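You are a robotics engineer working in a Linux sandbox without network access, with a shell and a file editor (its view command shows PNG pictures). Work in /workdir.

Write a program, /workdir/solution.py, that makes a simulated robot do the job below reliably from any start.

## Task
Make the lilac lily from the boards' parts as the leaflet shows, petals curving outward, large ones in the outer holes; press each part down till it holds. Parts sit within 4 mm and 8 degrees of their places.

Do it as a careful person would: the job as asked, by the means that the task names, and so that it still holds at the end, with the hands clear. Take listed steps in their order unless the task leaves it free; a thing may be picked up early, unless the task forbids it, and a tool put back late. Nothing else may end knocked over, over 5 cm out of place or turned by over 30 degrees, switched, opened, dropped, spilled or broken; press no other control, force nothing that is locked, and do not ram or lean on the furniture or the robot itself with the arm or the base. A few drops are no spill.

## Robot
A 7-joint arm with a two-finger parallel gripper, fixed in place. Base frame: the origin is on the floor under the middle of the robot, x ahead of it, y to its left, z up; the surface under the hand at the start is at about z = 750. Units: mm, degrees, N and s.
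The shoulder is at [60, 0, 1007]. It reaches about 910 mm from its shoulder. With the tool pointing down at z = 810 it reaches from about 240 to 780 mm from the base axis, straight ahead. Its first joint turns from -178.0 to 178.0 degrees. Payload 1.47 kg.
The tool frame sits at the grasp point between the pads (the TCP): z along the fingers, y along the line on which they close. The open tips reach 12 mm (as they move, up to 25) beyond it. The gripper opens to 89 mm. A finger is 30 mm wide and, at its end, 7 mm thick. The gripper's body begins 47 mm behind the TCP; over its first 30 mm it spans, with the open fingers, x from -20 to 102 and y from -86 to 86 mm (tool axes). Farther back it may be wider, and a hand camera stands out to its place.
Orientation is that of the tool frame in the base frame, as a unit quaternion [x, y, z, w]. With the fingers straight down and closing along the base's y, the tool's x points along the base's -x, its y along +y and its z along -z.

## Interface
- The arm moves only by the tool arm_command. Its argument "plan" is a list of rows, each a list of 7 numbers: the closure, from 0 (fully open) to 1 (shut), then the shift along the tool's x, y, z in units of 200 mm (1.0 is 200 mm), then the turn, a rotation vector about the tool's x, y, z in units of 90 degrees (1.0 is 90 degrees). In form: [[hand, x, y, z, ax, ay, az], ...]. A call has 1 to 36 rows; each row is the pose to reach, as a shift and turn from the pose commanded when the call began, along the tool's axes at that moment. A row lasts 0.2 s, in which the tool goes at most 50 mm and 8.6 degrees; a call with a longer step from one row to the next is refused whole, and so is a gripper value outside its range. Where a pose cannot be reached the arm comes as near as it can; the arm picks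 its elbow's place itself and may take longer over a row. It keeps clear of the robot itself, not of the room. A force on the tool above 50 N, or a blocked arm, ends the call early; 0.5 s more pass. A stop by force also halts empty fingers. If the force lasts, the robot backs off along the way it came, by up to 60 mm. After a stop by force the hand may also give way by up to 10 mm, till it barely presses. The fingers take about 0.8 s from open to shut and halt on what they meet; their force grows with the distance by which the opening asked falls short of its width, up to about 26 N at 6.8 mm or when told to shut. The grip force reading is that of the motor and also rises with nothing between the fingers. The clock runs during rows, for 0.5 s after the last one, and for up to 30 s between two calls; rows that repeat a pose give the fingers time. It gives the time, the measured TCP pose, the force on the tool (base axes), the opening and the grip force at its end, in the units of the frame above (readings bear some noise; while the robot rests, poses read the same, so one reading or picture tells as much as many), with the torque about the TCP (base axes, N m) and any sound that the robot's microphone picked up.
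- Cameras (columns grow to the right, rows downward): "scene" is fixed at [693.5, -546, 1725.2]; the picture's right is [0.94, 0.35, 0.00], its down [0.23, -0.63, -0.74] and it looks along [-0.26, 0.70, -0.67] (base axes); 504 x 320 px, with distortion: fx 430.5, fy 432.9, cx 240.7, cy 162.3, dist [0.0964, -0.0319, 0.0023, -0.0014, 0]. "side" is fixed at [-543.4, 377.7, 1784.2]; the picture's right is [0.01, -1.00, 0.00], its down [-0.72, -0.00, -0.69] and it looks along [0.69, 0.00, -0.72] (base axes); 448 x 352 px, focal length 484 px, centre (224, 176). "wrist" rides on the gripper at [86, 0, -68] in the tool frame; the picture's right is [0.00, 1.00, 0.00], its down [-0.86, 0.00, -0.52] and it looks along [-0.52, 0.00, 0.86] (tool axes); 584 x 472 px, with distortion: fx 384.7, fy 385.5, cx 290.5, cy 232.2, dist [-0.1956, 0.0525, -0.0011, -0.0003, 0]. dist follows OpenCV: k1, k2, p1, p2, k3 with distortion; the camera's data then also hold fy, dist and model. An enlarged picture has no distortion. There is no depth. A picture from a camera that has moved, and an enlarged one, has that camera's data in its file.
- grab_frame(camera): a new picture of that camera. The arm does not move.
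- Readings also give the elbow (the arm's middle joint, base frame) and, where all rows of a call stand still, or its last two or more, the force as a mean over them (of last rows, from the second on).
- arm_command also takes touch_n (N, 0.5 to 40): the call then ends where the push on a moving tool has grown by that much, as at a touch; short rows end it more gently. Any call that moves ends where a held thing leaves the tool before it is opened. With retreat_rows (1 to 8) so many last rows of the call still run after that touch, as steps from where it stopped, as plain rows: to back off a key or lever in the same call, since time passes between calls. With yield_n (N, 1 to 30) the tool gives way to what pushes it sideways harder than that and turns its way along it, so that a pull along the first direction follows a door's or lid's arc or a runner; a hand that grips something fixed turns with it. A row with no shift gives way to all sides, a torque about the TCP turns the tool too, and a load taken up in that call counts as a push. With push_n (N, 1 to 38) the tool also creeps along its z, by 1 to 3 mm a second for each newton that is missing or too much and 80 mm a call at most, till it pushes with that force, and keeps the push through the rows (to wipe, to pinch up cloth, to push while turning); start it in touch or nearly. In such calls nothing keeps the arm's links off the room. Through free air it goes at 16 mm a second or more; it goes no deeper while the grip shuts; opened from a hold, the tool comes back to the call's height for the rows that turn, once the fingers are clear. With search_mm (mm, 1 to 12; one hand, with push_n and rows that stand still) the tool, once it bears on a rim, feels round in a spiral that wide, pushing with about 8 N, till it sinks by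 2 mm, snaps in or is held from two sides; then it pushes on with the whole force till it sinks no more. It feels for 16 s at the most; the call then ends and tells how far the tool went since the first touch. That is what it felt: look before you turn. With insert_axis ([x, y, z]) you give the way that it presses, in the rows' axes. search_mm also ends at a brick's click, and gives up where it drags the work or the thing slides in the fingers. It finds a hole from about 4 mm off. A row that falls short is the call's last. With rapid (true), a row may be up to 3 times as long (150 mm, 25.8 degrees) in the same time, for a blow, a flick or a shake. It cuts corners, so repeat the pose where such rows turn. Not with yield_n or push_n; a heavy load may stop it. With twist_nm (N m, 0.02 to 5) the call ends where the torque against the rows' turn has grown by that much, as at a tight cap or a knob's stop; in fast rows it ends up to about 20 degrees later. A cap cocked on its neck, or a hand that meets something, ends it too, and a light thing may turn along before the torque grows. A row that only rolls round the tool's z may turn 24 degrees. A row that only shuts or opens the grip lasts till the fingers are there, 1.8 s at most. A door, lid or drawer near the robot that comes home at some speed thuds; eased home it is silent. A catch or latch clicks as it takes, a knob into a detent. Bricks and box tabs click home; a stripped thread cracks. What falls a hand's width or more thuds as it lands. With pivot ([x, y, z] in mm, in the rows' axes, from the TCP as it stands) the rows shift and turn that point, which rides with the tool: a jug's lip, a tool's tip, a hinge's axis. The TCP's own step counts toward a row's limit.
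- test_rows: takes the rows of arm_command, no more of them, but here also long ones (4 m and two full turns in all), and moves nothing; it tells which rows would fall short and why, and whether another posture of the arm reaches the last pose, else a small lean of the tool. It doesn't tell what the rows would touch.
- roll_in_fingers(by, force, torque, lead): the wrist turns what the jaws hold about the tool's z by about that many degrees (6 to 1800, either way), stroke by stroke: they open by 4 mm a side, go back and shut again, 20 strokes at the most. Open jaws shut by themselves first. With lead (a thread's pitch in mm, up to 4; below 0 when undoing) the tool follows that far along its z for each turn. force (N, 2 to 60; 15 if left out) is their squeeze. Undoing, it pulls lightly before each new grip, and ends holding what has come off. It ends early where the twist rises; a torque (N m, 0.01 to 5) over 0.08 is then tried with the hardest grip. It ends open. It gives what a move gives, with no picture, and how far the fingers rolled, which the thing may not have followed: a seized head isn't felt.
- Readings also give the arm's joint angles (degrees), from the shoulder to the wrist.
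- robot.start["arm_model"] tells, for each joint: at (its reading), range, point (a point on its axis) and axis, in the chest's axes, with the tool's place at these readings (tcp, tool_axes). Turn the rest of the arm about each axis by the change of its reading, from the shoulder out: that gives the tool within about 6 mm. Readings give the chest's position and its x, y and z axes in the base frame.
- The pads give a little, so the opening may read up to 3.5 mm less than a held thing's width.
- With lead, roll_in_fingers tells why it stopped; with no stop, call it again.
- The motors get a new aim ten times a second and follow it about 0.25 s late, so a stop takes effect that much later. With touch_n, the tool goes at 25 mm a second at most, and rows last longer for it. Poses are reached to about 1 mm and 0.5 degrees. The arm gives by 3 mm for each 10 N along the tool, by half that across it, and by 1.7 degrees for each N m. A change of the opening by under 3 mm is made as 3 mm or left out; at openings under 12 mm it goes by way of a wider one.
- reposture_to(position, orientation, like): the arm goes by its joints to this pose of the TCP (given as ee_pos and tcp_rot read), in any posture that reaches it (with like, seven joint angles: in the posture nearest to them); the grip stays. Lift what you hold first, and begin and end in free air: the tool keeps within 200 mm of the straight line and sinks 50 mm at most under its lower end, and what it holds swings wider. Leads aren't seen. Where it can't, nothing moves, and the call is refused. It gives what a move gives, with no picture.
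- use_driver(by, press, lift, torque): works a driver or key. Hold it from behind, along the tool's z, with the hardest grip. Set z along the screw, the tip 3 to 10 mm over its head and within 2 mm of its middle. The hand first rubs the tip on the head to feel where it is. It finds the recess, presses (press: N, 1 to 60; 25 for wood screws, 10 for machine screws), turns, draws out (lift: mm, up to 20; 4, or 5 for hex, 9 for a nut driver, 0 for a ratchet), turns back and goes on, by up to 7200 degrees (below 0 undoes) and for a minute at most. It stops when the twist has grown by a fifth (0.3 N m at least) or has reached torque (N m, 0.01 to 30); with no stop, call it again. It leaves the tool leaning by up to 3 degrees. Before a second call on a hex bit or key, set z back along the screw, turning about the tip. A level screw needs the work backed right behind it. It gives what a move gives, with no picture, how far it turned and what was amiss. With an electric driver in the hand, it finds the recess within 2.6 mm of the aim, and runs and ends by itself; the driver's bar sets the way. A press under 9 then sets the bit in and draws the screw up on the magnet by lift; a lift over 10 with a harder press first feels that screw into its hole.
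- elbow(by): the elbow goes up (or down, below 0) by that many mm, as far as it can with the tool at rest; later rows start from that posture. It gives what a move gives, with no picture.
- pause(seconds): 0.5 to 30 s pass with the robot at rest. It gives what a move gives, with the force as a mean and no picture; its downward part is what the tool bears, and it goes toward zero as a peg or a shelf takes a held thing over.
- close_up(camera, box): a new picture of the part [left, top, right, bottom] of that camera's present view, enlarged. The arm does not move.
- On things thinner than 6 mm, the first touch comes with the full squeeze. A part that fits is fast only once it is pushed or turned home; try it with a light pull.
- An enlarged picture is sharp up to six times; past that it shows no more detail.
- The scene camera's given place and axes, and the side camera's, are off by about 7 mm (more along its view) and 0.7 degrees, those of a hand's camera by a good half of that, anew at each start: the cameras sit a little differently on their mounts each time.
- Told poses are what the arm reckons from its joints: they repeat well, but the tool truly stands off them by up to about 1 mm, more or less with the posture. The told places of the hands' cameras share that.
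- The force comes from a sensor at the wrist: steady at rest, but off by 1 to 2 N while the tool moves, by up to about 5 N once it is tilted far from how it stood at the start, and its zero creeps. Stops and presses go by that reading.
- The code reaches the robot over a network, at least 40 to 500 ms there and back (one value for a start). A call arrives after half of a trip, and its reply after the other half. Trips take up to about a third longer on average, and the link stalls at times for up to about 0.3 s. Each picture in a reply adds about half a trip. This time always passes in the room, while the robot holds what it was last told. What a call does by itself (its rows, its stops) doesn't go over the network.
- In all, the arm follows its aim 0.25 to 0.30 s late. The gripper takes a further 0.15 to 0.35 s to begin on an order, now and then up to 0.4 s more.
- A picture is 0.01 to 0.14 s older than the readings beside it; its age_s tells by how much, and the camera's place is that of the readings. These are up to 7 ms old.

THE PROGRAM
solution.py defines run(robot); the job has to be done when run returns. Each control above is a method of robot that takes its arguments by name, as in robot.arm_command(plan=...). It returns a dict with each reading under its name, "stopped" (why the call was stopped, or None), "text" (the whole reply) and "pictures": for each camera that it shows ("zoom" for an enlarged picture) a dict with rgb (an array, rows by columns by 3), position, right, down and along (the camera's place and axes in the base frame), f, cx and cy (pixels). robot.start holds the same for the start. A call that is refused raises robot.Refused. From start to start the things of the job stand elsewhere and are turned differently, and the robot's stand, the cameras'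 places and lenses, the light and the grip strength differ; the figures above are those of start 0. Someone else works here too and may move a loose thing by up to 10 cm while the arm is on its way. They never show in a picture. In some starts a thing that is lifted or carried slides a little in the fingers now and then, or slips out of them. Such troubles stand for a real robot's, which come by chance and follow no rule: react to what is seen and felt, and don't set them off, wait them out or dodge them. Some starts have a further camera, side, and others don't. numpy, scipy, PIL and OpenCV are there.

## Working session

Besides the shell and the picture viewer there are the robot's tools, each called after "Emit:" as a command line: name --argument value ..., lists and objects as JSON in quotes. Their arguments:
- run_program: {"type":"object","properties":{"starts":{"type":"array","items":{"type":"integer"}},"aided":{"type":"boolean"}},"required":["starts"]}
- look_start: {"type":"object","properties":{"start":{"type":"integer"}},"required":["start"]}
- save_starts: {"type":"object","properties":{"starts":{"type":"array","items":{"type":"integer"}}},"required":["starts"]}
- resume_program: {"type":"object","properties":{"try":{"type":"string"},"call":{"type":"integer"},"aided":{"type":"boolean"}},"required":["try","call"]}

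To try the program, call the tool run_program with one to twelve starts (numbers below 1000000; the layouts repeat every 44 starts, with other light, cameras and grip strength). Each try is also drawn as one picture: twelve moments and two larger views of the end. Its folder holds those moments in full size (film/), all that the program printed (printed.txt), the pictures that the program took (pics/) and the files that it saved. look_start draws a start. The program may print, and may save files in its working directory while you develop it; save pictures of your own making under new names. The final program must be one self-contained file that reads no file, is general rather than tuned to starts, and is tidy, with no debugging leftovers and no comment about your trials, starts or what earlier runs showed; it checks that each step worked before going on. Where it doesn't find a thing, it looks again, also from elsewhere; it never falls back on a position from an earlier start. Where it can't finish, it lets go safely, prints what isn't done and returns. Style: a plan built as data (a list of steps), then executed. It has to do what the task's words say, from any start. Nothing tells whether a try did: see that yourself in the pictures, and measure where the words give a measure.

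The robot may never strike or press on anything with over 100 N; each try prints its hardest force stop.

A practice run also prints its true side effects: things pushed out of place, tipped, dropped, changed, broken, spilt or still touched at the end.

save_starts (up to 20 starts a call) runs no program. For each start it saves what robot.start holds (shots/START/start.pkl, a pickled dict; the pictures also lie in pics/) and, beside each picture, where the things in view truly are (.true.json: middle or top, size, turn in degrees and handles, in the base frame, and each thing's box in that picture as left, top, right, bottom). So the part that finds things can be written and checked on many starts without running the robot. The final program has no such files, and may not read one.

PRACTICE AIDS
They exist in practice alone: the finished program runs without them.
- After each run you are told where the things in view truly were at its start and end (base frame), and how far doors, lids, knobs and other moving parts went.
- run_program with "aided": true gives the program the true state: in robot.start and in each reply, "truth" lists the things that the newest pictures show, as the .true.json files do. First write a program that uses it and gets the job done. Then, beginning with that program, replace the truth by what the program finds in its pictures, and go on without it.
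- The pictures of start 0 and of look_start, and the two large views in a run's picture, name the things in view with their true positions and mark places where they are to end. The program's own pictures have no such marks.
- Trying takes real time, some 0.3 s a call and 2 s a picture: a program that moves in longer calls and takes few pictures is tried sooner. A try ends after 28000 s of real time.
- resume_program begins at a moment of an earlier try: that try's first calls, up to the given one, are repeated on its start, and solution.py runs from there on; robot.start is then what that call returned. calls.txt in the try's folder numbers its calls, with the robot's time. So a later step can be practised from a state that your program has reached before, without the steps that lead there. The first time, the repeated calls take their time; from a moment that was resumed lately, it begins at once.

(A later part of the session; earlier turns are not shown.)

```bash
cd /workdir; ls -R runs/003_start0 | head -70; cat runs/003_start0/calls.txt; sed "s/'truth': \[.*}\]/TRUTH/" runs/003_start0/printed.txt | cut -c1-1800
```

```text
runs/003_start0:
calls.txt
film
film.png
pics
printed.txt
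solution.py

runs/003_start0/film:
00_0s.png
01_0s.png
02_0s.png
03_0s.png
04_0s.png
05_0s.png
06_3s.png
07_3s.png
08_3s.png
09_3s.png
10_3s.png
11_3s.png

runs/003_start0/pics:
000_scene.json
000_scene.png
000_side.json
000_side.png
000_wrist.json
000_wrist.png
001_zoom.json
001_zoom.png
002_zoom.json
002_zoom.png
003_zoom.json
003_zoom.png
004_zoom.json
004_zoom.png
005_zoom.json
005_zoom.png
006_zoom.json
006_zoom.png
007_zoom.json
007_zoom.png
1 0.0 s close_up
2 0.1 s close_up
3 0.2 s close_up
4 0.3 s close_up
5 0.4 s close_up
6 0.5 s close_up
7 0.6 s close_up
8 1.4 s arm_command
9 1.5 s test_rows
10 2.6 s pause
['Refused', 'start']
[{'name': 'iron stem holder', 'centre': [392.0, 353.0, 775.0], 'size': [110.0, 110.0, 50.0], 'yaw': 10.0, 'tilt': 0, 'foot_top_z': [750.0, 800.0]}, {'name': 'green leaf pair', 'centre': [661.0, 179.0, 770.0], 'size': [137.0, 23.0, 25.0], 'yaw': -79.0, 'tilt': 0, 'foot_top_z': [758.0, 783.0]}, {'name': 'large lily petal', 'centre': [148.0, 611.0, 763.0], 'size': [37.0, 73.0, 77.0], 'yaw': -64.0, 'tilt': 60, 'foot_top_z': [708.0, 818.0]}, {'name': 'large lily petal', 'centre': [79.0, 557.0, 759.0], 'size': [37.0, 73.0, 77.0], 'yaw': 66.0, 'tilt': 70, 'foot_top_z': [714.0, 804.0]}, {'name': 'large lily petal', 'centre': [300.0, 513.0, 758.0], 'size': [37.0, 73.0, 77.0], 'yaw': -118.0, 'tilt': 65, 'foot_top_z': [708.0, 808.0]}, {'name': 'small lily petal', 'centre': [158.0, 395.0, 753.0], 'size': [27.0, 42.0, 88.0], 'yaw': -142.0, 'tilt': 78, 'foot_top_z': [722.0, 785.0]}, {'name': 'small lily petal', 'centre': [200.0, 594.0, 761.0], 'size': [27.0, 42.0, 88.0], 'yaw': -110.0, 'tilt': 78, 'foot_top_z': [730.0, 793.0]}, {'name': 'small lily petal', 'centre': [109.0, 461.0, 755.0], 'size': [27.0, 42.0, 88.0], 'yaw': 50.0, 'tilt': 79, 'foot_top_z':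 [725.0, 784.0]}, {'name': 'taped lily stem', 'centre': [545.0, 290.0, 828.0], 'size': [12.0, 12.0, 140.0], 'yaw': -52.0, 'tilt': 2, 'foot_top_z': [758.0, 898.0]}, {'name': 'green lily calyx', 'centre': [444.0, 171.0, 769.0], 'size': [46.0, 46.0, 38.0], 'yaw': 51.0, 'tilt': 0, 'foot_top_z': [750.0, 788.0]}, {'name': 'white lily stamen bunch', 'centre': [584.0, 122.0, 811.0], 'size': [22.0, 21.0, 105.0], 'yaw': -52.0, 'tilt': 0, 'foot_top_z': [759.0, 864.0]}, {'name': 'petal board', 'centre': [187.0, 521.0, 763.0], 'size': [240.0, 150.0, 26.0], 'yaw': -42.0, 'tilt': 0, 'foot_top_z': [750.0, 776.0]}, {'name': 'stem board', 'centre': [57
{'stopped': None, 'text': '1.96 times; it has an f, cx and cy of its own', '1.96 times; it has an f, cx and cy of its own': '', TRUTH}
{'position': array([-543.4,  377.7, 1784.2]), 'right': array([ 0.0059, -1.    ,  0.    ]), 'down': array([-0.7216, -0.0043, -0.6923]), 'along': array([ 0.6923,  0.0041, -0.7216]), 'f': 945.6, 'cx': 432.3, 'cy': 295.3, 'age_s': 0.046, 'rgb': (352, 448, 3)}
{'position': array([ 185.6,  365.1, 1072.2]), 'right': array([-9.0e-04,  1.0e+00,  2.3e-03]), 'down': array([ 8.554e-01, -4.000e-04,  5.180e-01]), 'along': array([ 0.518 ,  0.0024, -0.8554]), 'f': 1513.7, 'cx': -399.4, 'cy': 523.5, 'age_s': 0.037, 'rgb': (475, 584, 3)}
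{'stopped': None, 'text': "time_s: 1.4\nee_pos: [272.4, 366.1, 984.6]\ntcp_rot: [-0.001, 1.0, 0.0, 0.001]\nft_force: [-0.1, 0.4, 0.1]\nwrist_torque: [-0.06, -0.01, 0.01]\ngripper_width: 88.8\ngripper_force: 0.1\njoint angles: [59.5, -9.4, 0.4, 124.2, 0.0, 65.2, -120.2]\nelbow: [61.9, 3.8, 1305.0]\njoints allow a turn about the tool's z of: [300.0, -50.0]\nchest position: [0.1, 0.1, 1007.0]\nchest axes: [[1.0, 0.0, 0.0], [0.0, 1.0, 0.0], [0.0, 0.0, 1.0]]", 'time_s': 1.4, 'ee_pos': [272.4, 366.1, 984.6], 'tcp_rot': [-0.001, 1.0, 0.0, 0.001], 'ft_force': [-0.1, 0.4, 0.1], 'wrist_torque': [-0.06, -0.01, 0.01], 'gripper_width': 88.8, 'gripper_force': 0.1, 'joint angles': [59.5, -9.4, 0.4, 124.2, 0.0, 65.2, -120.2], 'elbow': [61.9, 3.8, 1305.0], "joints allow a turn about the tool's z of": [300.0, -50.0], 'chest position': [0.1, 0.1, 1007.0], 'chest axes': [[1.0, 0.0, 0.0], [0.0, 1.0, 0.0], [0.0, 0.0, 1.0]], TRUTH} []
{'stopped': None, 'text': 'would fall short: row 2 (row 2: the arm is stretched; short by 425.0 mm and 0.0 degrees; no clear posture reaches the last pose from here)', 'would fall short': 'row 2 (row 2: the arm is stretched; short by 425.0 mm and 0.0 degrees; no clear posture reaches the last pose from here)', TRUTH, 'pictures': {}}
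{'stopped': None, 'text': 'time_s: 2.6\nee_pos: [272.4, 366.0, 984.8]\ntcp_rot: [-0.001, 1.0, 0.0, 0.001]\nft_force: [0.1, 0.2, 0.1]\nmean force: [0.12, 0.2, 0.03]\nwrist_torque: [-0.04, 0.01, 0.01]\ngripper_width: 88.8\ngripper_force: 0.2\njoint angles: [59.5, -9.5, 0.4, 124.3, 0.0, 65.2, -120.2]\nelbow: [60.7, 3.0, 1305.1]\nchest position: [0.1, 0.1, 1007.0]\nchest axes: [[1.0, 0.0, 0.0], [0.0, 1.0, 0.0], [0.0, 0.0, 1.0]]', 'time_s': 2.6, 'ee_pos': [272.4, 366.0, 984.8], 'tcp_rot': [-0.001, 1.0, 0.0, 0.001], 'ft_force': [0.1, 0.2, 0.1], 'mean force': [0.12, 0.2, 0.03], 'wrist_torque': [-0.04, 0.01, 0.01], 'gripper_width': 88.8, 'gripper_force': 0.2, 'joint angles': [59.5, -9.5, 0.4, 124.3, 0.0, 65.2, -120.2], 'elbow': [60.7, 3.0, 1305.1], 'chest position': [0.1, 0.1, 1007.0], 'chest axes': [[1.0, 0.0, 0.0], [0.0, 1.0, 0.0], [0.0, 0.0, 1.0]], TRUTH, 'pictures': {}}
```

```bash
cd /workdir; cat > tools/mont.py <<'E'
import cv2,sys,numpy as np
# usage: mont.py out cols scale files...
out,cols,sc=sys.argv[1],int(sys.argv[2]),float(sys.argv[3])
ims=[cv2.imread(f) for f in sys.argv[4:]]
H=max(i.shape[0] for i in ims);W=max(i.shape[1] for i in ims)
o=[]
for i,f in zip(ims,sys.argv[4:]):
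    c=np.zeros((H,W,3),np.uint8);c[:i.shape[0],:i.shape[1]]=i
    c=cv2.resize(c,None,fx=sc,fy=sc,interpolation=cv2.INTER_AREA if sc<1 else cv2.INTER_CUBIC)
    cv2.putText(c,f.split('/')[-1][:-4],(3,12),0,0.4,(0,255,255),1)
    o.append(c)
while len(o)%cols:o.append(np.zeros_like(o[0]))
cv2.imwrite(out,np.vstack([np.hstack(o[i:i+cols]) for i in range(0,len(o),cols)]))
E
python3 tools/mont.py view/m.png 3 1 runs/003_start0/pics/*zoom.png
```

```text
(no output)
```

View /workdir/view/m.png

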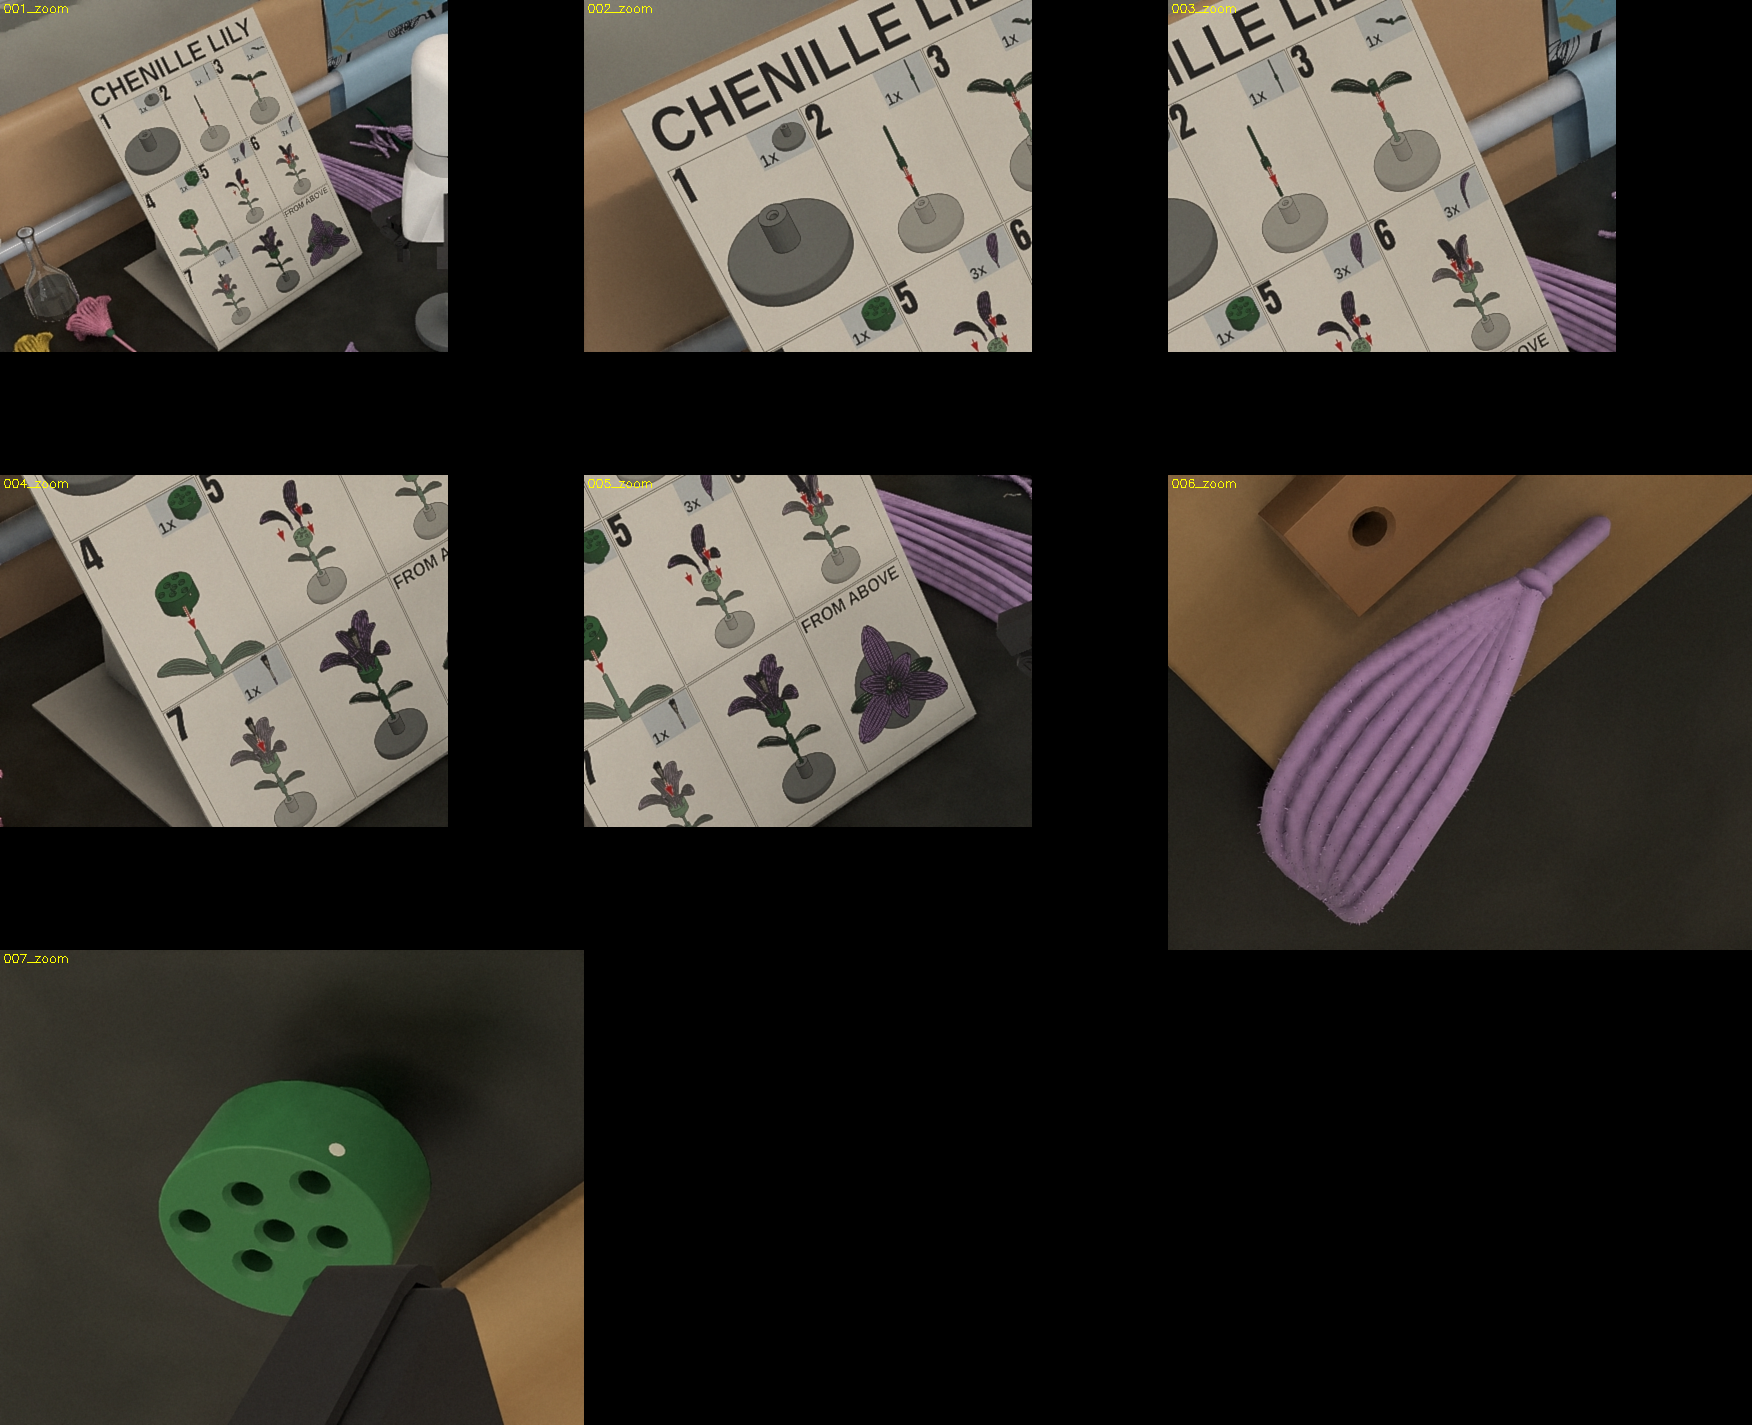

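View /workdir/runs/003_start0/film.png

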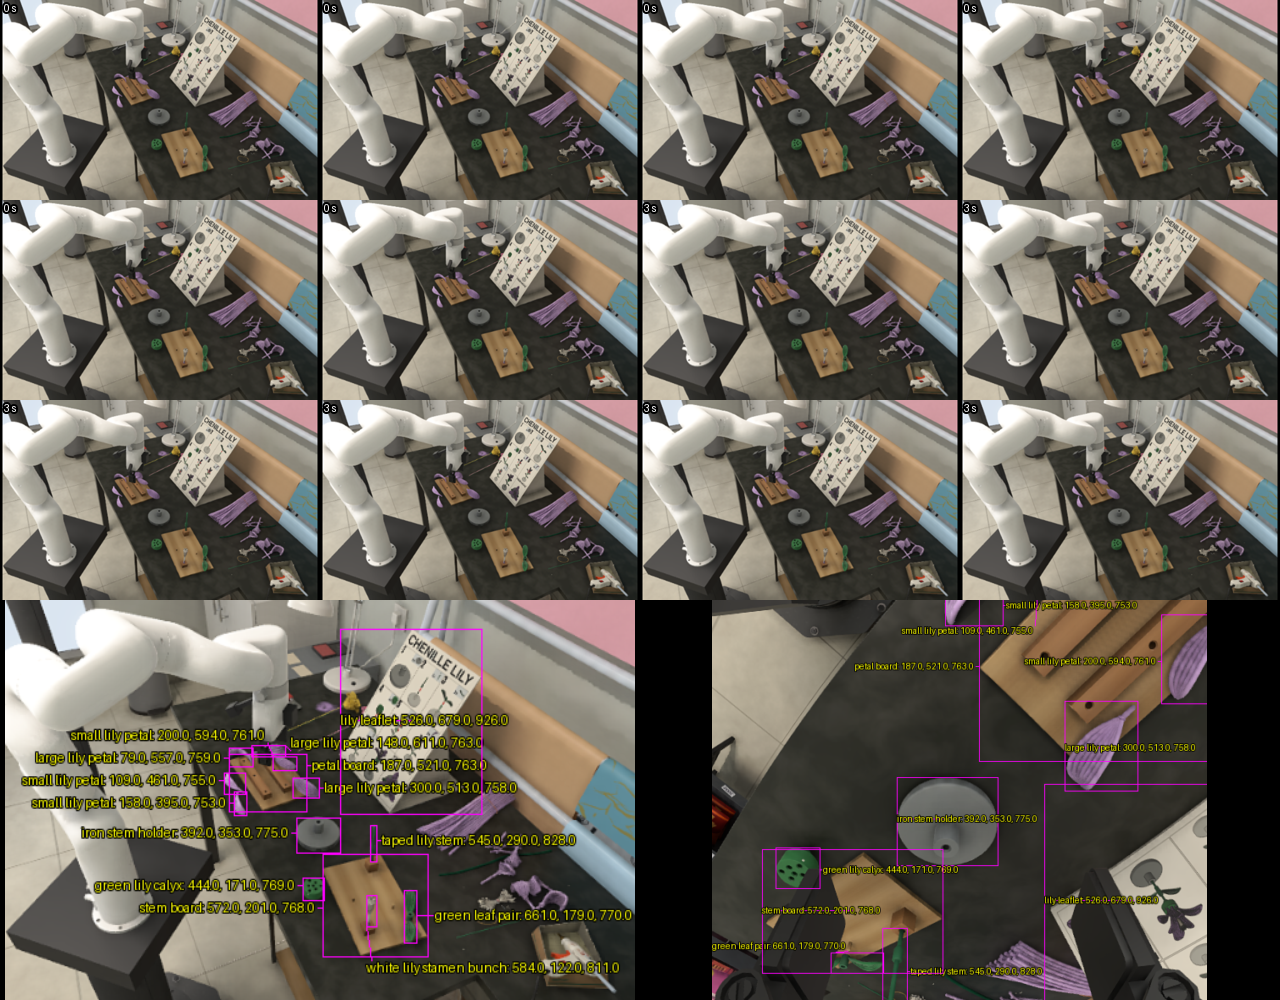

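```bash
cd /workdir; cat > tools/lay.py <<'E'
import json,pickle,glob,sys
import numpy as np
def truth(s):
    T={}
    for f in glob.glob(f'/workdir/shots/{s}/pics/*.true.json'):
        for t in json.load(open(f))['things']:
            if 'size' in t: T[(t['name'],tuple(t['centre']))]=t
            else: print('   odd',s,t)
    return list(T.values())
if __name__=='__main__':
  for s in range(30):
    d=pickle.load(open(f'shots/{s}/start.pkl','rb'))
    T=truth(s)
    g=lambda n:[t for t in T if n in t['name']]
    f=lambda n:' '.join('(%d,%d,%d y%d t%d)'%(*t['centre'],t['yaw'],t['tilt']) for t in g(n))
    print(s,np.round(d['ee_pos']),d['chest position'][2],'side' in d['pictures'],'H',f('holder'),'C',f('calyx'),'L',f('leaf pair'),'LF',f('leaflet'))
    print('      L',[(t['tilt'],int(t['centre'][2])) for t in g('large')],'S',[(t['tilt'],int(t['centre'][2])) for t in g('small')], set(tuple(t['size']) for t in g('lily petal')), d['pictures']['scene']['position'],d['pictures']['scene']['f'],d['pictures']['wrist']['f'])
E
python3 tools/lay.py
```

```text
0 [ 272.  366. 1004.] 1007.0 True H (392,353,775 y10 t0) C (444,171,769 y51 t0) L (661,179,770 y-79 t0) LF (526,679,926 y-44 t0)
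      L [(60, 763), (70, 759), (65, 758)] S [(78, 753), (78, 761), (79, 755)] {(27.0, 42.0, 88.0), (37.0, 73.0, 77.0)} [ 693.5 -546.  1725.2] 430.5 384.7
1 [ 185.  348. 1107.] 1006.9 True H (588,317,775 y-131 t0) C (568,1,769 y-118 t0) L (524,173,762 y-123 t0) LF 
      L [(75, 762), (71, 757), (71, 757)] S [(78, 753), (78, 753), (72, 753)] {(27.0, 42.0, 88.0), (37.0, 73.0, 77.0)} [ 735.9 -319.7 1503.5] 312.8 384.7
2 [ 470.  254. 1089.] 1007.0 True H (452,334,775 y82 t0) C (457,150,777 y-155 t0) L (636,104,770 y79 t0) LF (552,629,926 y-44 t0)
      L [(71, 765), (63, 760), (84, 766)] S [(78, 753), (84, 757), (78, 753)] {(27.0, 42.0, 88.0), (37.0, 73.0, 77.0)} [-562.1  312.3 1719. ] 430.5 384.7
3 [ 382.  273. 1109.] 1007.0 True H (436,462,775 y26 t0) C (491,336,769 y162 t0) L (682,160,770 y98 t0) LF 
      L [(78, 768), (59, 766), (3, 796)] S [(79, 756), (71, 757), (71, 757)] {(27.0, 42.0, 88.0), (37.0, 73.0, 77.0)} [ 442.4 -309.9 1523.1] 381.9 384.7
4 [ 481. -110. 1000.] 1007.2 True H (631,309,775 y133 t0) C (725,52,777 y92 t0) L (882,77,762 y106 t0) LF 
      L [(134, 777), (3, 796), (64, 760)] S [(72, 757), (105, 768), (73, 758)] {(27.0, 42.0, 88.0), (37.0, 73.0, 77.0)} [-608.4  404.9 1578.1] 430.5 384.7
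5 [ 453.  282. 1004.] 1007.0 True H (538,346,775 y-29 t0) C (677,171,777 y107 t0) L (716,-15,762 y34 t0) LF (605,599,926 y-48 t0)
      L [(68, 759), (3, 796), (63, 760)] S [(78, 753), (77, 768), (76, 760)] {(27.0, 42.0, 88.0), (37.0, 73.0, 77.0)} [ 376.3 -546.4 1371.3] 384.2 384.7
6 [ 147.  451. 1000.] 1007.0 True H (546,281,775 y89 t0) C (667,-129,769 y-81 t0) L (631,55,770 y-121 t0) LF 
      L [(68, 759), (136, 777), (56, 755)] S [(78, 753), (78, 757), (79, 755)] {(27.0, 42.0, 88.0), (37.0, 73.0, 77.0)} [ 713.1 -465.4 1500.8] 299.0 384.7
7 [  31.  359. 1008.] 1007.0 True H (562,430,775 y154 t0) C (753,201,769 y15 t0) L (631,150,770 y-40 t0) LF 
      L [(78, 761), (54, 771), (71, 757)] S [(78, 753), (105, 768), (79, 755)] {(27.0, 42.0, 88.0), (37.0, 73.0, 77.0)} [-346.5  602.5 1915.4] 430.5 384.7
8 [ 410.   75. 1040.] 1007.0 True H (434,435,775 y-47 t0) C (405,262,769 y86 t0) L (549,123,770 y-146 t0) LF 
      L [(59, 756), (64, 760), (3, 796)] S [(71, 757), (105, 768), (78, 753)] {(27.0, 42.0, 88.0), (37.0, 73.0, 77.0)} [-275.5  256.6 1556.2] 320.4 384.7
9 [ 391.   15. 1104.] 1007.1 True H (466,-249,775 y-10 t0) C (399,-512,777 y69 t0) L (525,-527,770 y-130 t0) LF (701,-112,926 y-89 t0)
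      L [(3, 796), (3, 796), (72, 765)] S [(78, 753), (105, 768), (78, 753)] {(27.0, 42.0, 88.0), (37.0, 73.0, 77.0)} [ -17.6 -835.9 1510.9] 430.5 384.7
   odd 10 {'name': 'lilac pipe cleaner', 'centre': [812.0, -114.0, 778.0], 'corners': [[957.0, -75.0, 779.0], [957.0, -75.0, 779.0], [664.0, -140.0, 772.0], [664.0, -140.0, 772.0]], 'top_z': 781.0, 'box': [277, 291, 328, 439]}
   odd 10 {'name': 'tan rubber band', 'centre': [651.0, -401.0, 751.0], 'corners': [[673.0, -403.0, 751.0], [639.0, -383.0, 751.0], [630.0, -397.0, 751.0], [660.0, -419.0, 751.0]], 'top_z': 751.0, 'box': [53, 254, 78, 284]}
   odd 10 {'name': 'lilac pipe cleaner', 'centre': [812.0, -111.0, 768.0], 'corners': [[958.0, -74.0, 768.0], [958.0, -74.0, 768.0], [663.0, -132.0, 767.0], [663.0, -132.0, 767.0]], 'top_z': 770.0, 'box': [284, 288, 300, 371]}
   odd 10 {'name': 'lilac pipe cleaner', 'centre': [812.0, -114.0, 778.0], 'corners': [[957.0, -75.0, 779.0], [957.0, -75.0, 779.0], [664.0, -140.0, 772.0], [664.0, -140.0, 772.0]], 'top_z': 781.0, 'box': [97, 273, 120, 352]}
   odd 10 {'name': 'tan rubber band', 'centre': [651.0, -401.0, 751.0], 'corners': [[673.0, -403.0, 751.0], [639.0, -383.0, 751.0], [630.0, -397.0, 751.0], [660.0, -419.0, 751.0]], 'top_z': 751.0, 'box': [15, 239, 34, 254]}
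   odd 10 {'name': 'lilac pipe cleaner', 'centre': [812.0, -111.0, 768.0], 'corners': [[958.0, -74.0, 768.0], [958.0, -74.0, 768.0], [663.0, -132.0, 767.0], [663.0, -132.0, 767.0]], 'top_z': 770.0, 'box': [108, 274, 124, 322]}
   odd 10 {'name': 'lilac pipe cleaner', 'centre': [812.0, -114.0, 778.0], 'corners': [[957.0, -75.0, 779.0], [957.0, -75.0, 779.0], [664.0, -140.0, 772.0], [664.0, -140.0, 772.0]], 'top_z': 781.0, 'box': [155, 74, 194, 86]}
   odd 10 {'name': 'tan rubber band', 'centre': [651.0, -401.0, 751.0], 'corners': [[673.0, -403.0, 751.0], [639.0, -383.0, 751.0], [630.0, -397.0, 751.0], [660.0, -419.0, 751.0]], 'top_z': 751.0}
   odd 10 {'name': 'lilac pipe cleaner', 'centre': [812.0, -111.0, 768.0], 'corners': [[958.0, -74.0, 768.0], [958.0, -74.0, 768.0], [663.0, -132.0, 767.0], [663.0, -132.0, 767.0]], 'top_z': 770.0, 'box': [158, 78, 194, 89]}
10 [ 472. -130. 1034.] 1007.1 True H (528,-27,775 y-157 t0) C (367,-114,769 y172 t50) L (386,-431,762 y-168 t0) LF (773,98,926 y-88 t0)
      L [(71, 757), (41, 770), (71, 765)] S [(73, 758), (79, 755), (78, 753)] {(27.0, 42.0, 88.0), (37.0, 73.0, 77.0)} [ 178.   531.8 1654.9] 331.1 384.7
11 [ 363.  146. 1096.] 1007.0 True H (472,289,775 y-147 t0) C (696,83,777 y-72 t0) L (686,201,762 y130 t0) LF 
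      L [(67, 764), (49, 755), (71, 757)] S [(3, 802), (80, 757), (78, 753)] {(27.0, 42.0, 88.0), (37.0, 73.0, 77.0)} [-277.9  327.6 1534.6] 327.9 384.7
12 [ 242.  262. 1055.] 1006.9 True H (469,422,775 y-50 t0) C (719,39,769 y-169 t0) L (794,195,762 y-82 t0) LF 
      L [(59, 754), (71, 757), (63, 760)] S [(75, 767), (78, 753), (80, 757)] {(27.0, 42.0, 88.0), (37.0, 73.0, 77.0)} [ 562.1 -457.9 1416.8] 365.3 384.7
13 [ 487.  -45. 1006.] 1006.9 True H (533,323,775 y-33 t0) C (512,118,773 y-132 t90) L (696,111,770 y78 t0) LF 
      L [(52, 774), (3, 796), (71, 765)] S [(88, 763), (78, 753), (78, 757)] {(27.0, 42.0, 88.0), (37.0, 73.0, 77.0)} [-101.6  602.9 1539.7] 287.2 384.7
14 [ 469.  160. 1020.] 1006.9 True H (484,394,775 y-148 t0) C (684,205,777 y64 t0) L (487,141,762 y-24 t0) LF 
      L [(71, 757), (78, 761), (71, 757)] S [(76, 760), (78, 753), (75, 767)] {(27.0, 42.0, 88.0), (37.0, 73.0, 77.0)} [-266.4  320.4 1537.2] 349.1 384.7
15 [ 173.  466. 1009.] 1007.0 True H (550,267,775 y57 t0) C (571,-20,769 y-170 t0) L (725,81,770 y71 t0) LF 
      L [(77, 768), (3, 796), (71, 757)] S [(78, 761), (79, 758), (78, 757)] {(27.0, 42.0, 88.0), (37.0, 73.0, 77.0)} [ 728.  -493.6 1419.2] 397.1 384.7
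16 [ 224.  408. 1092.] 1007.1 True H (508,300,775 y45 t0) C (569,148,777 y68 t0) L (744,105,770 y85 t0) LF 
      L [(61, 777), (92, 778), (60, 754)] S [(88, 767), (80, 757), (78, 761)] {(27.0, 42.0, 88.0), (37.0, 73.0, 77.0)} [ 459.6 -739.7 1594.6] 430.5 384.7
17 [ 397.  357. 1053.] 1007.0 True H (451,-34,775 y-10 t0) C (380,-237,777 y-90 t0) L (472,-472,770 y-175 t0) LF 
      L [(3, 796), (71, 765), (71, 757)] S [(78, 753), (72, 757), (72, 753)] {(27.0, 42.0, 88.0), (37.0, 73.0, 77.0)} [ 139.4 -820.3 1375.6] 330.7 384.7
18 [ 262.  407. 1062.] 1007.2 True H (612,268,775 y-9 t0) C (836,-5,777 y-60 t0) L (598,86,762 y-58 t2) LF 
      L [(63, 760), (71, 757), (71, 757)] S [(79, 755), (78, 761), (113, 769)] {(27.0, 42.0, 88.0), (37.0, 73.0, 77.0)} [ 531.8 -363.4 1647.7] 383.9 384.7
   odd 19 {'name': 'lilac pipe cleaner', 'centre': [762.0, -264.0, 778.0], 'corners': [[907.0, -225.0, 779.0], [907.0, -225.0, 779.0], [614.0, -290.0, 772.0], [614.0, -290.0, 772.0]], 'top_z': 781.0, 'box': [286, 295, 338, 449]}
   odd 19 {'name': 'lilac pipe cleaner', 'centre': [762.0, -261.0, 768.0], 'corners': [[908.0, -224.0, 768.0], [908.0, -224.0, 768.0], [613.0, -282.0, 767.0], [613.0, -282.0, 767.0]], 'top_z': 770.0, 'box': [293, 290, 308, 372]}
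   odd 19 {'name': 'lilac pipe cleaner', 'centre': [766.0, -259.0, 774.0], 'corners': [[911.0, -220.0, 773.0], [911.0, -220.0, 773.0], [618.0, -283.0, 773.0], [618.0, -283.0, 773.0]], 'top_z': 775.0, 'box': [293, 298, 341, 447]}
   odd 19 {'name': 'lilac pipe cleaner', 'centre': [762.0, -264.0, 778.0], 'corners': [[907.0, -225.0, 779.0], [907.0, -225.0, 779.0], [614.0, -290.0, 772.0], [614.0, -290.0, 772.0]], 'top_z': 781.0}
   odd 19 {'name': 'lilac pipe cleaner', 'centre': [762.0, -261.0, 768.0], 'corners': [[908.0, -224.0, 768.0], [908.0, -224.0, 768.0], [613.0, -282.0, 767.0], [613.0, -282.0, 767.0]], 'top_z': 770.0}
   odd 19 {'name': 'lilac pipe cleaner', 'centre': [766.0, -259.0, 774.0], 'corners': [[911.0, -220.0, 773.0], [911.0, -220.0, 773.0], [618.0, -283.0, 773.0], [618.0, -283.0, 773.0]], 'top_z': 775.0}
   odd 19 {'name': 'lilac pipe cleaner', 'centre': [762.0, -264.0, 778.0], 'corners': [[907.0, -225.0, 779.0], [907.0, -225.0, 779.0], [614.0, -290.0, 772.0], [614.0, -290.0, 772.0]], 'top_z': 781.0, 'box': [351, 143, 389, 192]}
   odd 19 {'name': 'lilac pipe cleaner', 'centre': [762.0, -261.0, 768.0], 'corners': [[908.0, -224.0, 768.0], [908.0, -224.0, 768.0], [613.0, -282.0, 767.0], [613.0, -282.0, 767.0]], 'top_z': 770.0}
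   odd 19 {'name': 'lilac pipe cleaner', 'centre': [766.0, -259.0, 774.0], 'corners': [[911.0, -220.0, 773.0], [911.0, -220.0, 773.0], [618.0, -283.0, 773.0], [618.0, -283.0, 773.0]], 'top_z': 775.0, 'box': [350, 144, 386, 191]}
19 [ 449. -289. 1004.] 1007.0 True H (392,-174,775 y23 t0) C (281,-400,769 y-28 t0) L (460,-493,770 y21 t0) LF (631,-64,926 y-91 t0)
      L [(73, 760), (3, 796), (3, 796)] S [(87, 761), (71, 757), (71, 753)] {(27.0, 42.0, 88.0), (37.0, 73.0, 77.0)} [-251.2 -740.  1380.2] 430.5 384.7
20 [ 188.  411. 1107.] 1006.9 True H (489,285,775 y-153 t0) C (548,3,777 y-113 t0) L (688,127,762 y136 t0) LF 
      L [(66, 758), (3, 796), (71, 765)] S [(78, 753), (76, 757), (112, 769)] {(27.0, 42.0, 88.0), (37.0, 73.0, 77.0)} [ 411.9 -442.6 1494.3] 360.1 384.7
21 [ 472.  249. 1003.] 1007.0 True H (473,393,775 y45 t0) C (638,193,777 y-168 t0) L (704,170,762 y-161 t0) LF (560,633,926 y-49 t0)
      L [(71, 757), (56, 765), (73, 760)] S [(95, 766), (78, 753), (78, 753)] {(27.0, 42.0, 88.0), (37.0, 73.0, 77.0)} [-396.   353.  1577.6] 428.0 384.7
22 [ 128.  516. 1061.] 1007.0 True H (548,371,775 y-127 t0) C (672,61,777 y27 t0) L (649,259,762 y34 t0) LF 
      L [(78, 761), (88, 767), (76, 764)] S [(79, 757), (3, 802), (78, 753)] {(27.0, 42.0, 88.0), (37.0, 73.0, 77.0)} [ 566.1 -770.2 1604.5] 430.5 384.7
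23 [ 402.  -74. 1083.] 1007.1 True H (429,-143,775 y35 t0) C (291,-334,769 y-81 t0) L (463,-503,760 y-9 t77) LF (705,-2,926 y-88 t0)
      L [(71, 757), (80, 763), (63, 760)] S [(78, 753), (54, 778), (79, 759)] {(27.0, 42.0, 88.0), (37.0, 73.0, 77.0)} [-109.2 -829.3 1449.8] 418.7 384.7
24 [ 410.  263. 1030.] 1006.9 True H (511,370,775 y-87 t0) C (757,113,769 y-151 t0) L (649,221,762 y-34 t0) LF (569,638,926 y-44 t0)
      L [(3, 796), (3, 796), (71, 757)] S [(78, 753), (5, 802), (101, 770)] {(27.0, 42.0, 88.0), (37.0, 73.0, 77.0)} [ 626.5 -461.7 1387.7] 393.4 384.7
25 [ 395.  269. 1072.] 1006.9 True H (474,-27,775 y117 t0) C (337,-310,769 y92 t0) L (509,-288,770 y-95 t0) LF (725,112,926 y-91 t0)
      L [(71, 765), (71, 757), (72, 759)] S [(78, 753), (72, 753), (78, 753)] {(27.0, 42.0, 88.0), (37.0, 73.0, 77.0)} [ -32.9 -452.5 1590.7] 379.9 384.7
26 [ 370.  120. 1110.] 1007.2 True H (442,229,775 y-54 t0) C (771,-11,769 y-18 t0) L (521,44,770 y126 t0) LF 
      L [(67, 762), (63, 760), (3, 796)] S [(78, 753), (89, 768), (77, 757)] {(27.0, 42.0, 88.0), (37.0, 73.0, 77.0)} [-319.3  499.3 1391.1] 349.9 384.7
   odd 27 {'name': 'tan rubber band', 'centre': [651.0, -451.0, 751.0], 'corners': [[673.0, -453.0, 751.0], [639.0, -433.0, 751.0], [630.0, -447.0, 751.0], [660.0, -469.0, 751.0]], 'top_z': 751.0, 'box': [87, 264, 112, 293]}
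   odd 27 {'name': 'lilac pipe cleaner', 'centre': [812.0, -164.0, 778.0], 'corners': [[957.0, -125.0, 779.0], [957.0, -125.0, 779.0], [664.0, -190.0, 772.0], [664.0, -190.0, 772.0]], 'top_z': 781.0, 'box': [304, 298, 347, 438]}
   odd 27 {'name': 'tan rubber band', 'centre': [651.0, -451.0, 751.0], 'corners': [[673.0, -453.0, 751.0], [639.0, -433.0, 751.0], [630.0, -447.0, 751.0], [660.0, -469.0, 751.0]], 'top_z': 751.0}
   odd 27 {'name': 'lilac pipe cleaner', 'centre': [812.0, -164.0, 778.0], 'corners': [[957.0, -125.0, 779.0], [957.0, -125.0, 779.0], [664.0, -190.0, 772.0], [664.0, -190.0, 772.0]], 'top_z': 781.0, 'box': [157, 128, 186, 139]}
   odd 27 {'name': 'tan rubber band', 'centre': [651.0, -451.0, 751.0], 'corners': [[673.0, -453.0, 751.0], [639.0, -433.0, 751.0], [630.0, -447.0, 751.0], [660.0, -469.0, 751.0]], 'top_z': 751.0, 'box': [417, 206, 434, 215]}
   odd 27 {'name': 'lilac pipe cleaner', 'centre': [812.0, -164.0, 778.0], 'corners': [[957.0, -125.0, 779.0], [957.0, -125.0, 779.0], [664.0, -190.0, 772.0], [664.0, -190.0, 772.0]], 'top_z': 781.0, 'box': [346, 108, 380, 157]}
27 [ 456. -205. 1044.] 1007.0 True H (508,-63,775 y-171 t0) C (523,-295,769 y161 t0) L (382,-469,762 y176 t0) LF (753,61,926 y-90 t0)
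      L [(78, 761), (63, 758), (61, 758)] S [(72, 767), (72, 757), (54, 773)] {(27.0, 42.0, 88.0), (37.0, 73.0, 77.0)} [-161.5 -559.4 1517.9] 350.9 384.7
28 [ 391.  -24. 1093.] 1007.0 True H (452,337,775 y-40 t0) C (546,59,777 y-117 t0) L (651,123,770 y-105 t0) LF 
      L [(71, 757), (3, 796), (71, 757)] S [(72, 757), (78, 761), (72, 757)] {(27.0, 42.0, 88.0), (37.0, 73.0, 77.0)} [-269.6  408.8 1578.5] 310.2 384.7
29 [ 343.  310. 1107.] 1007.0 True H (428,377,775 y-39 t0) C (544,272,769 y109 t0) L (624,149,762 y104 t0) LF (529,587,926 y-46 t0)
      L [(55, 755), (3, 796), (71, 757)] S [(72, 757), (72, 753), (71, 757)] {(27.0, 42.0, 88.0), (37.0, 73.0, 77.0)} [-179.7  484.7 1667.5] 332.1 384.7
```

```bash
cd /workdir; cat > /tmp/z.py <<'E'
import pickle,numpy as np
from scipy.spatial.transform import Rotation as Rot
np.set_printoptions(precision=3,suppress=True)
for s in (0,9,24):
    m=pickle.load(open(f'shots/{s}/start.pkl','rb'))['arm_model']
    P=np.array(m['point']+[m['tcp']]);A=np.array(m['axis']+m['tool_axes'])
    for j in range(7):
        R=Rot.from_rotvec(-np.radians(m['at'][j])*A[j]/np.linalg.norm(A[j])).as_matrix()
        P[j+1:]=(P[j+1:]-P[j])@R.T+P[j];A[j+1:]=A[j+1:]@R.T
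    print(np.c_[P,A[:8]],A[7:])
d=pickle.load(open(f'shots/24/start.pkl','rb'))
for s in range(8):
    d=pickle.load(open(f'shots/{s}/start.pkl','rb'))
    p=d['pictures']['wrist'];R=Rot.from_quat(d['tcp_rot']).as_matrix()
    print(R.T@(p['position']-d['ee_pos']),R.T@p['along'],R.T@p['right'],p['f'],p['fy'],p['cx'],p['cy'],p['dist'])
    p=d['pictures']['scene'];print('   ',p['rgb'].shape,p['f'],p.get('fy'),p['cx'],p['cy'],p.get('dist'),p.get('model'))
E
python3 /tmp/z.py; python3 tools/mont.py view/m.png 3 1 shots/24/pics/*.png
```

```text
[[ 60.      0.      0.      0.      0.      1.   ]
 [ 60.      0.      0.     -0.      1.      0.   ]
 [ 59.994   0.027 293.041   0.      0.      1.   ]
 [112.535  -0.045 293.028  -0.      1.     -0.   ]
 [ 35.098  -0.035 635.529   0.      0.      1.   ]
 [ 35.098  -0.035 635.529  -0.      1.      0.   ]
 [-40.869   0.017 732.522   0.     -0.      1.   ]
 [-40.785  -0.044 882.322  -1.     -0.      0.   ]] [[-1. -0.  0.]
 [ 0. -1. -0.]
 [ 0. -0.  1.]]
[[ 60.      0.      0.      0.      0.      1.   ]
 [ 60.      0.      0.     -0.      1.      0.   ]
 [ 60.021  -0.056 293.001   0.     -0.      1.   ]
 [112.466  -0.06  293.021  -0.      1.      0.   ]
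 [ 34.974  -0.087 635.525   0.     -0.      1.   ]
 [ 34.974  -0.087 635.525   0.      1.      0.   ]
 [-41.035   0.016 732.502  -0.      0.      1.   ]
 [-41.026   0.047 882.302  -1.      0.     -0.   ]] [[-1.  0. -0.]
 [-0. -1.  0.]
 [-0.  0.  1.]]
[[ 60.      0.      0.      0.      0.      1.   ]
 [ 60.      0.      0.      0.      1.      0.   ]
 [ 59.956   0.026 292.986  -0.     -0.      1.   ]
 [112.54    0.038 293.032  -0.      1.     -0.   ]
 [ 35.053   0.067 635.515   0.      0.      1.   ]
 [ 35.053   0.067 635.515  -0.      1.     -0.   ]
 [-40.973   0.037 732.541   0.      0.      1.   ]
 [-40.947   0.033 882.341  -1.      0.      0.   ]] [[-1.  0.  0.]
 [-0. -1.  0.]
 [ 0.  0.  1.]]
[ 86.266  -0.827 -67.973] [-0.516  0.002  0.856] [-0.001  1.    -0.002] 384.7 385.5 290.5 232.2 [-0.196  0.052 -0.001 -0.     0.   ]
    (320, 504, 3) 430.5 432.9 240.7 162.3 [ 0.096 -0.032  0.002 -0.001  0.   ] radial
[ 86.3   0.3 -67.9] [-0.516  0.001  0.856] [ 0.     1.    -0.001] 384.7 385.5 290.5 232.2 [-0.196  0.052 -0.001 -0.     0.   ]
    (320, 504, 3) 312.8 314.6 240.7 162.3 [ 0.096 -0.032  0.002 -0.001  0.   ] radial
[ 86.901  -0.326 -68.1  ] [-0.517 -0.     0.856] [-0.002  1.    -0.001] 384.7 385.5 290.5 232.2 [-0.196  0.052 -0.001 -0.     0.   ]
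    (320, 504, 3) 430.5 432.9 240.7 162.3 [ 0.096 -0.032  0.002 -0.001  0.   ] radial
[ 87.2  -0.2 -68. ] [-0.518  0.001  0.855] [ 0.001  1.    -0.001] 384.7 385.5 290.5 232.2 [-0.196  0.052 -0.001 -0.     0.   ]
    (320, 504, 3) 381.9 384.0 240.7 162.3 [ 0.096 -0.032  0.002 -0.001  0.   ] radial
[ 85.801  -0.428 -67.9  ] [-0.517 -0.001  0.856] [-0.001  1.     0.   ] 384.7 385.5 290.5 232.2 [-0.196  0.052 -0.001 -0.     0.   ]
    (320, 504, 3) 430.5 432.9 240.7 162.3 [ 0.096 -0.032  0.002 -0.001  0.   ] radial
[ 87.336   0.364 -67.826] [-0.518  0.001  0.856] [ 0.001  1.    -0.001] 384.7 385.5 290.5 232.2 [-0.196  0.052 -0.001 -0.     0.   ]
    (320, 504, 3) 384.2 386.4 240.7 162.3 [ 0.096 -0.032  0.002 -0.001  0.   ] radial
[ 87.3     0.075 -67.9  ] [-0.517 -0.     0.856] [0. 1. 0.] 384.7 385.5 290.5 232.2 [-0.196  0.052 -0.001 -0.     0.   ]
    (320, 504, 3) 299.0 300.7 240.7 162.3 [ 0.096 -0.032  0.002 -0.001  0.   ] radial
[ 87.   -1.  -68.1] [-0.517  0.001  0.856] [ 0.002  1.    -0.   ] 384.7 385.5 290.5 232.2 [-0.196  0.052 -0.001 -0.     0.   ]
    (320, 504, 3) 430.5 432.9 240.7 162.3 [ 0.096 -0.032  0.002 -0.001  0.   ] radial
```

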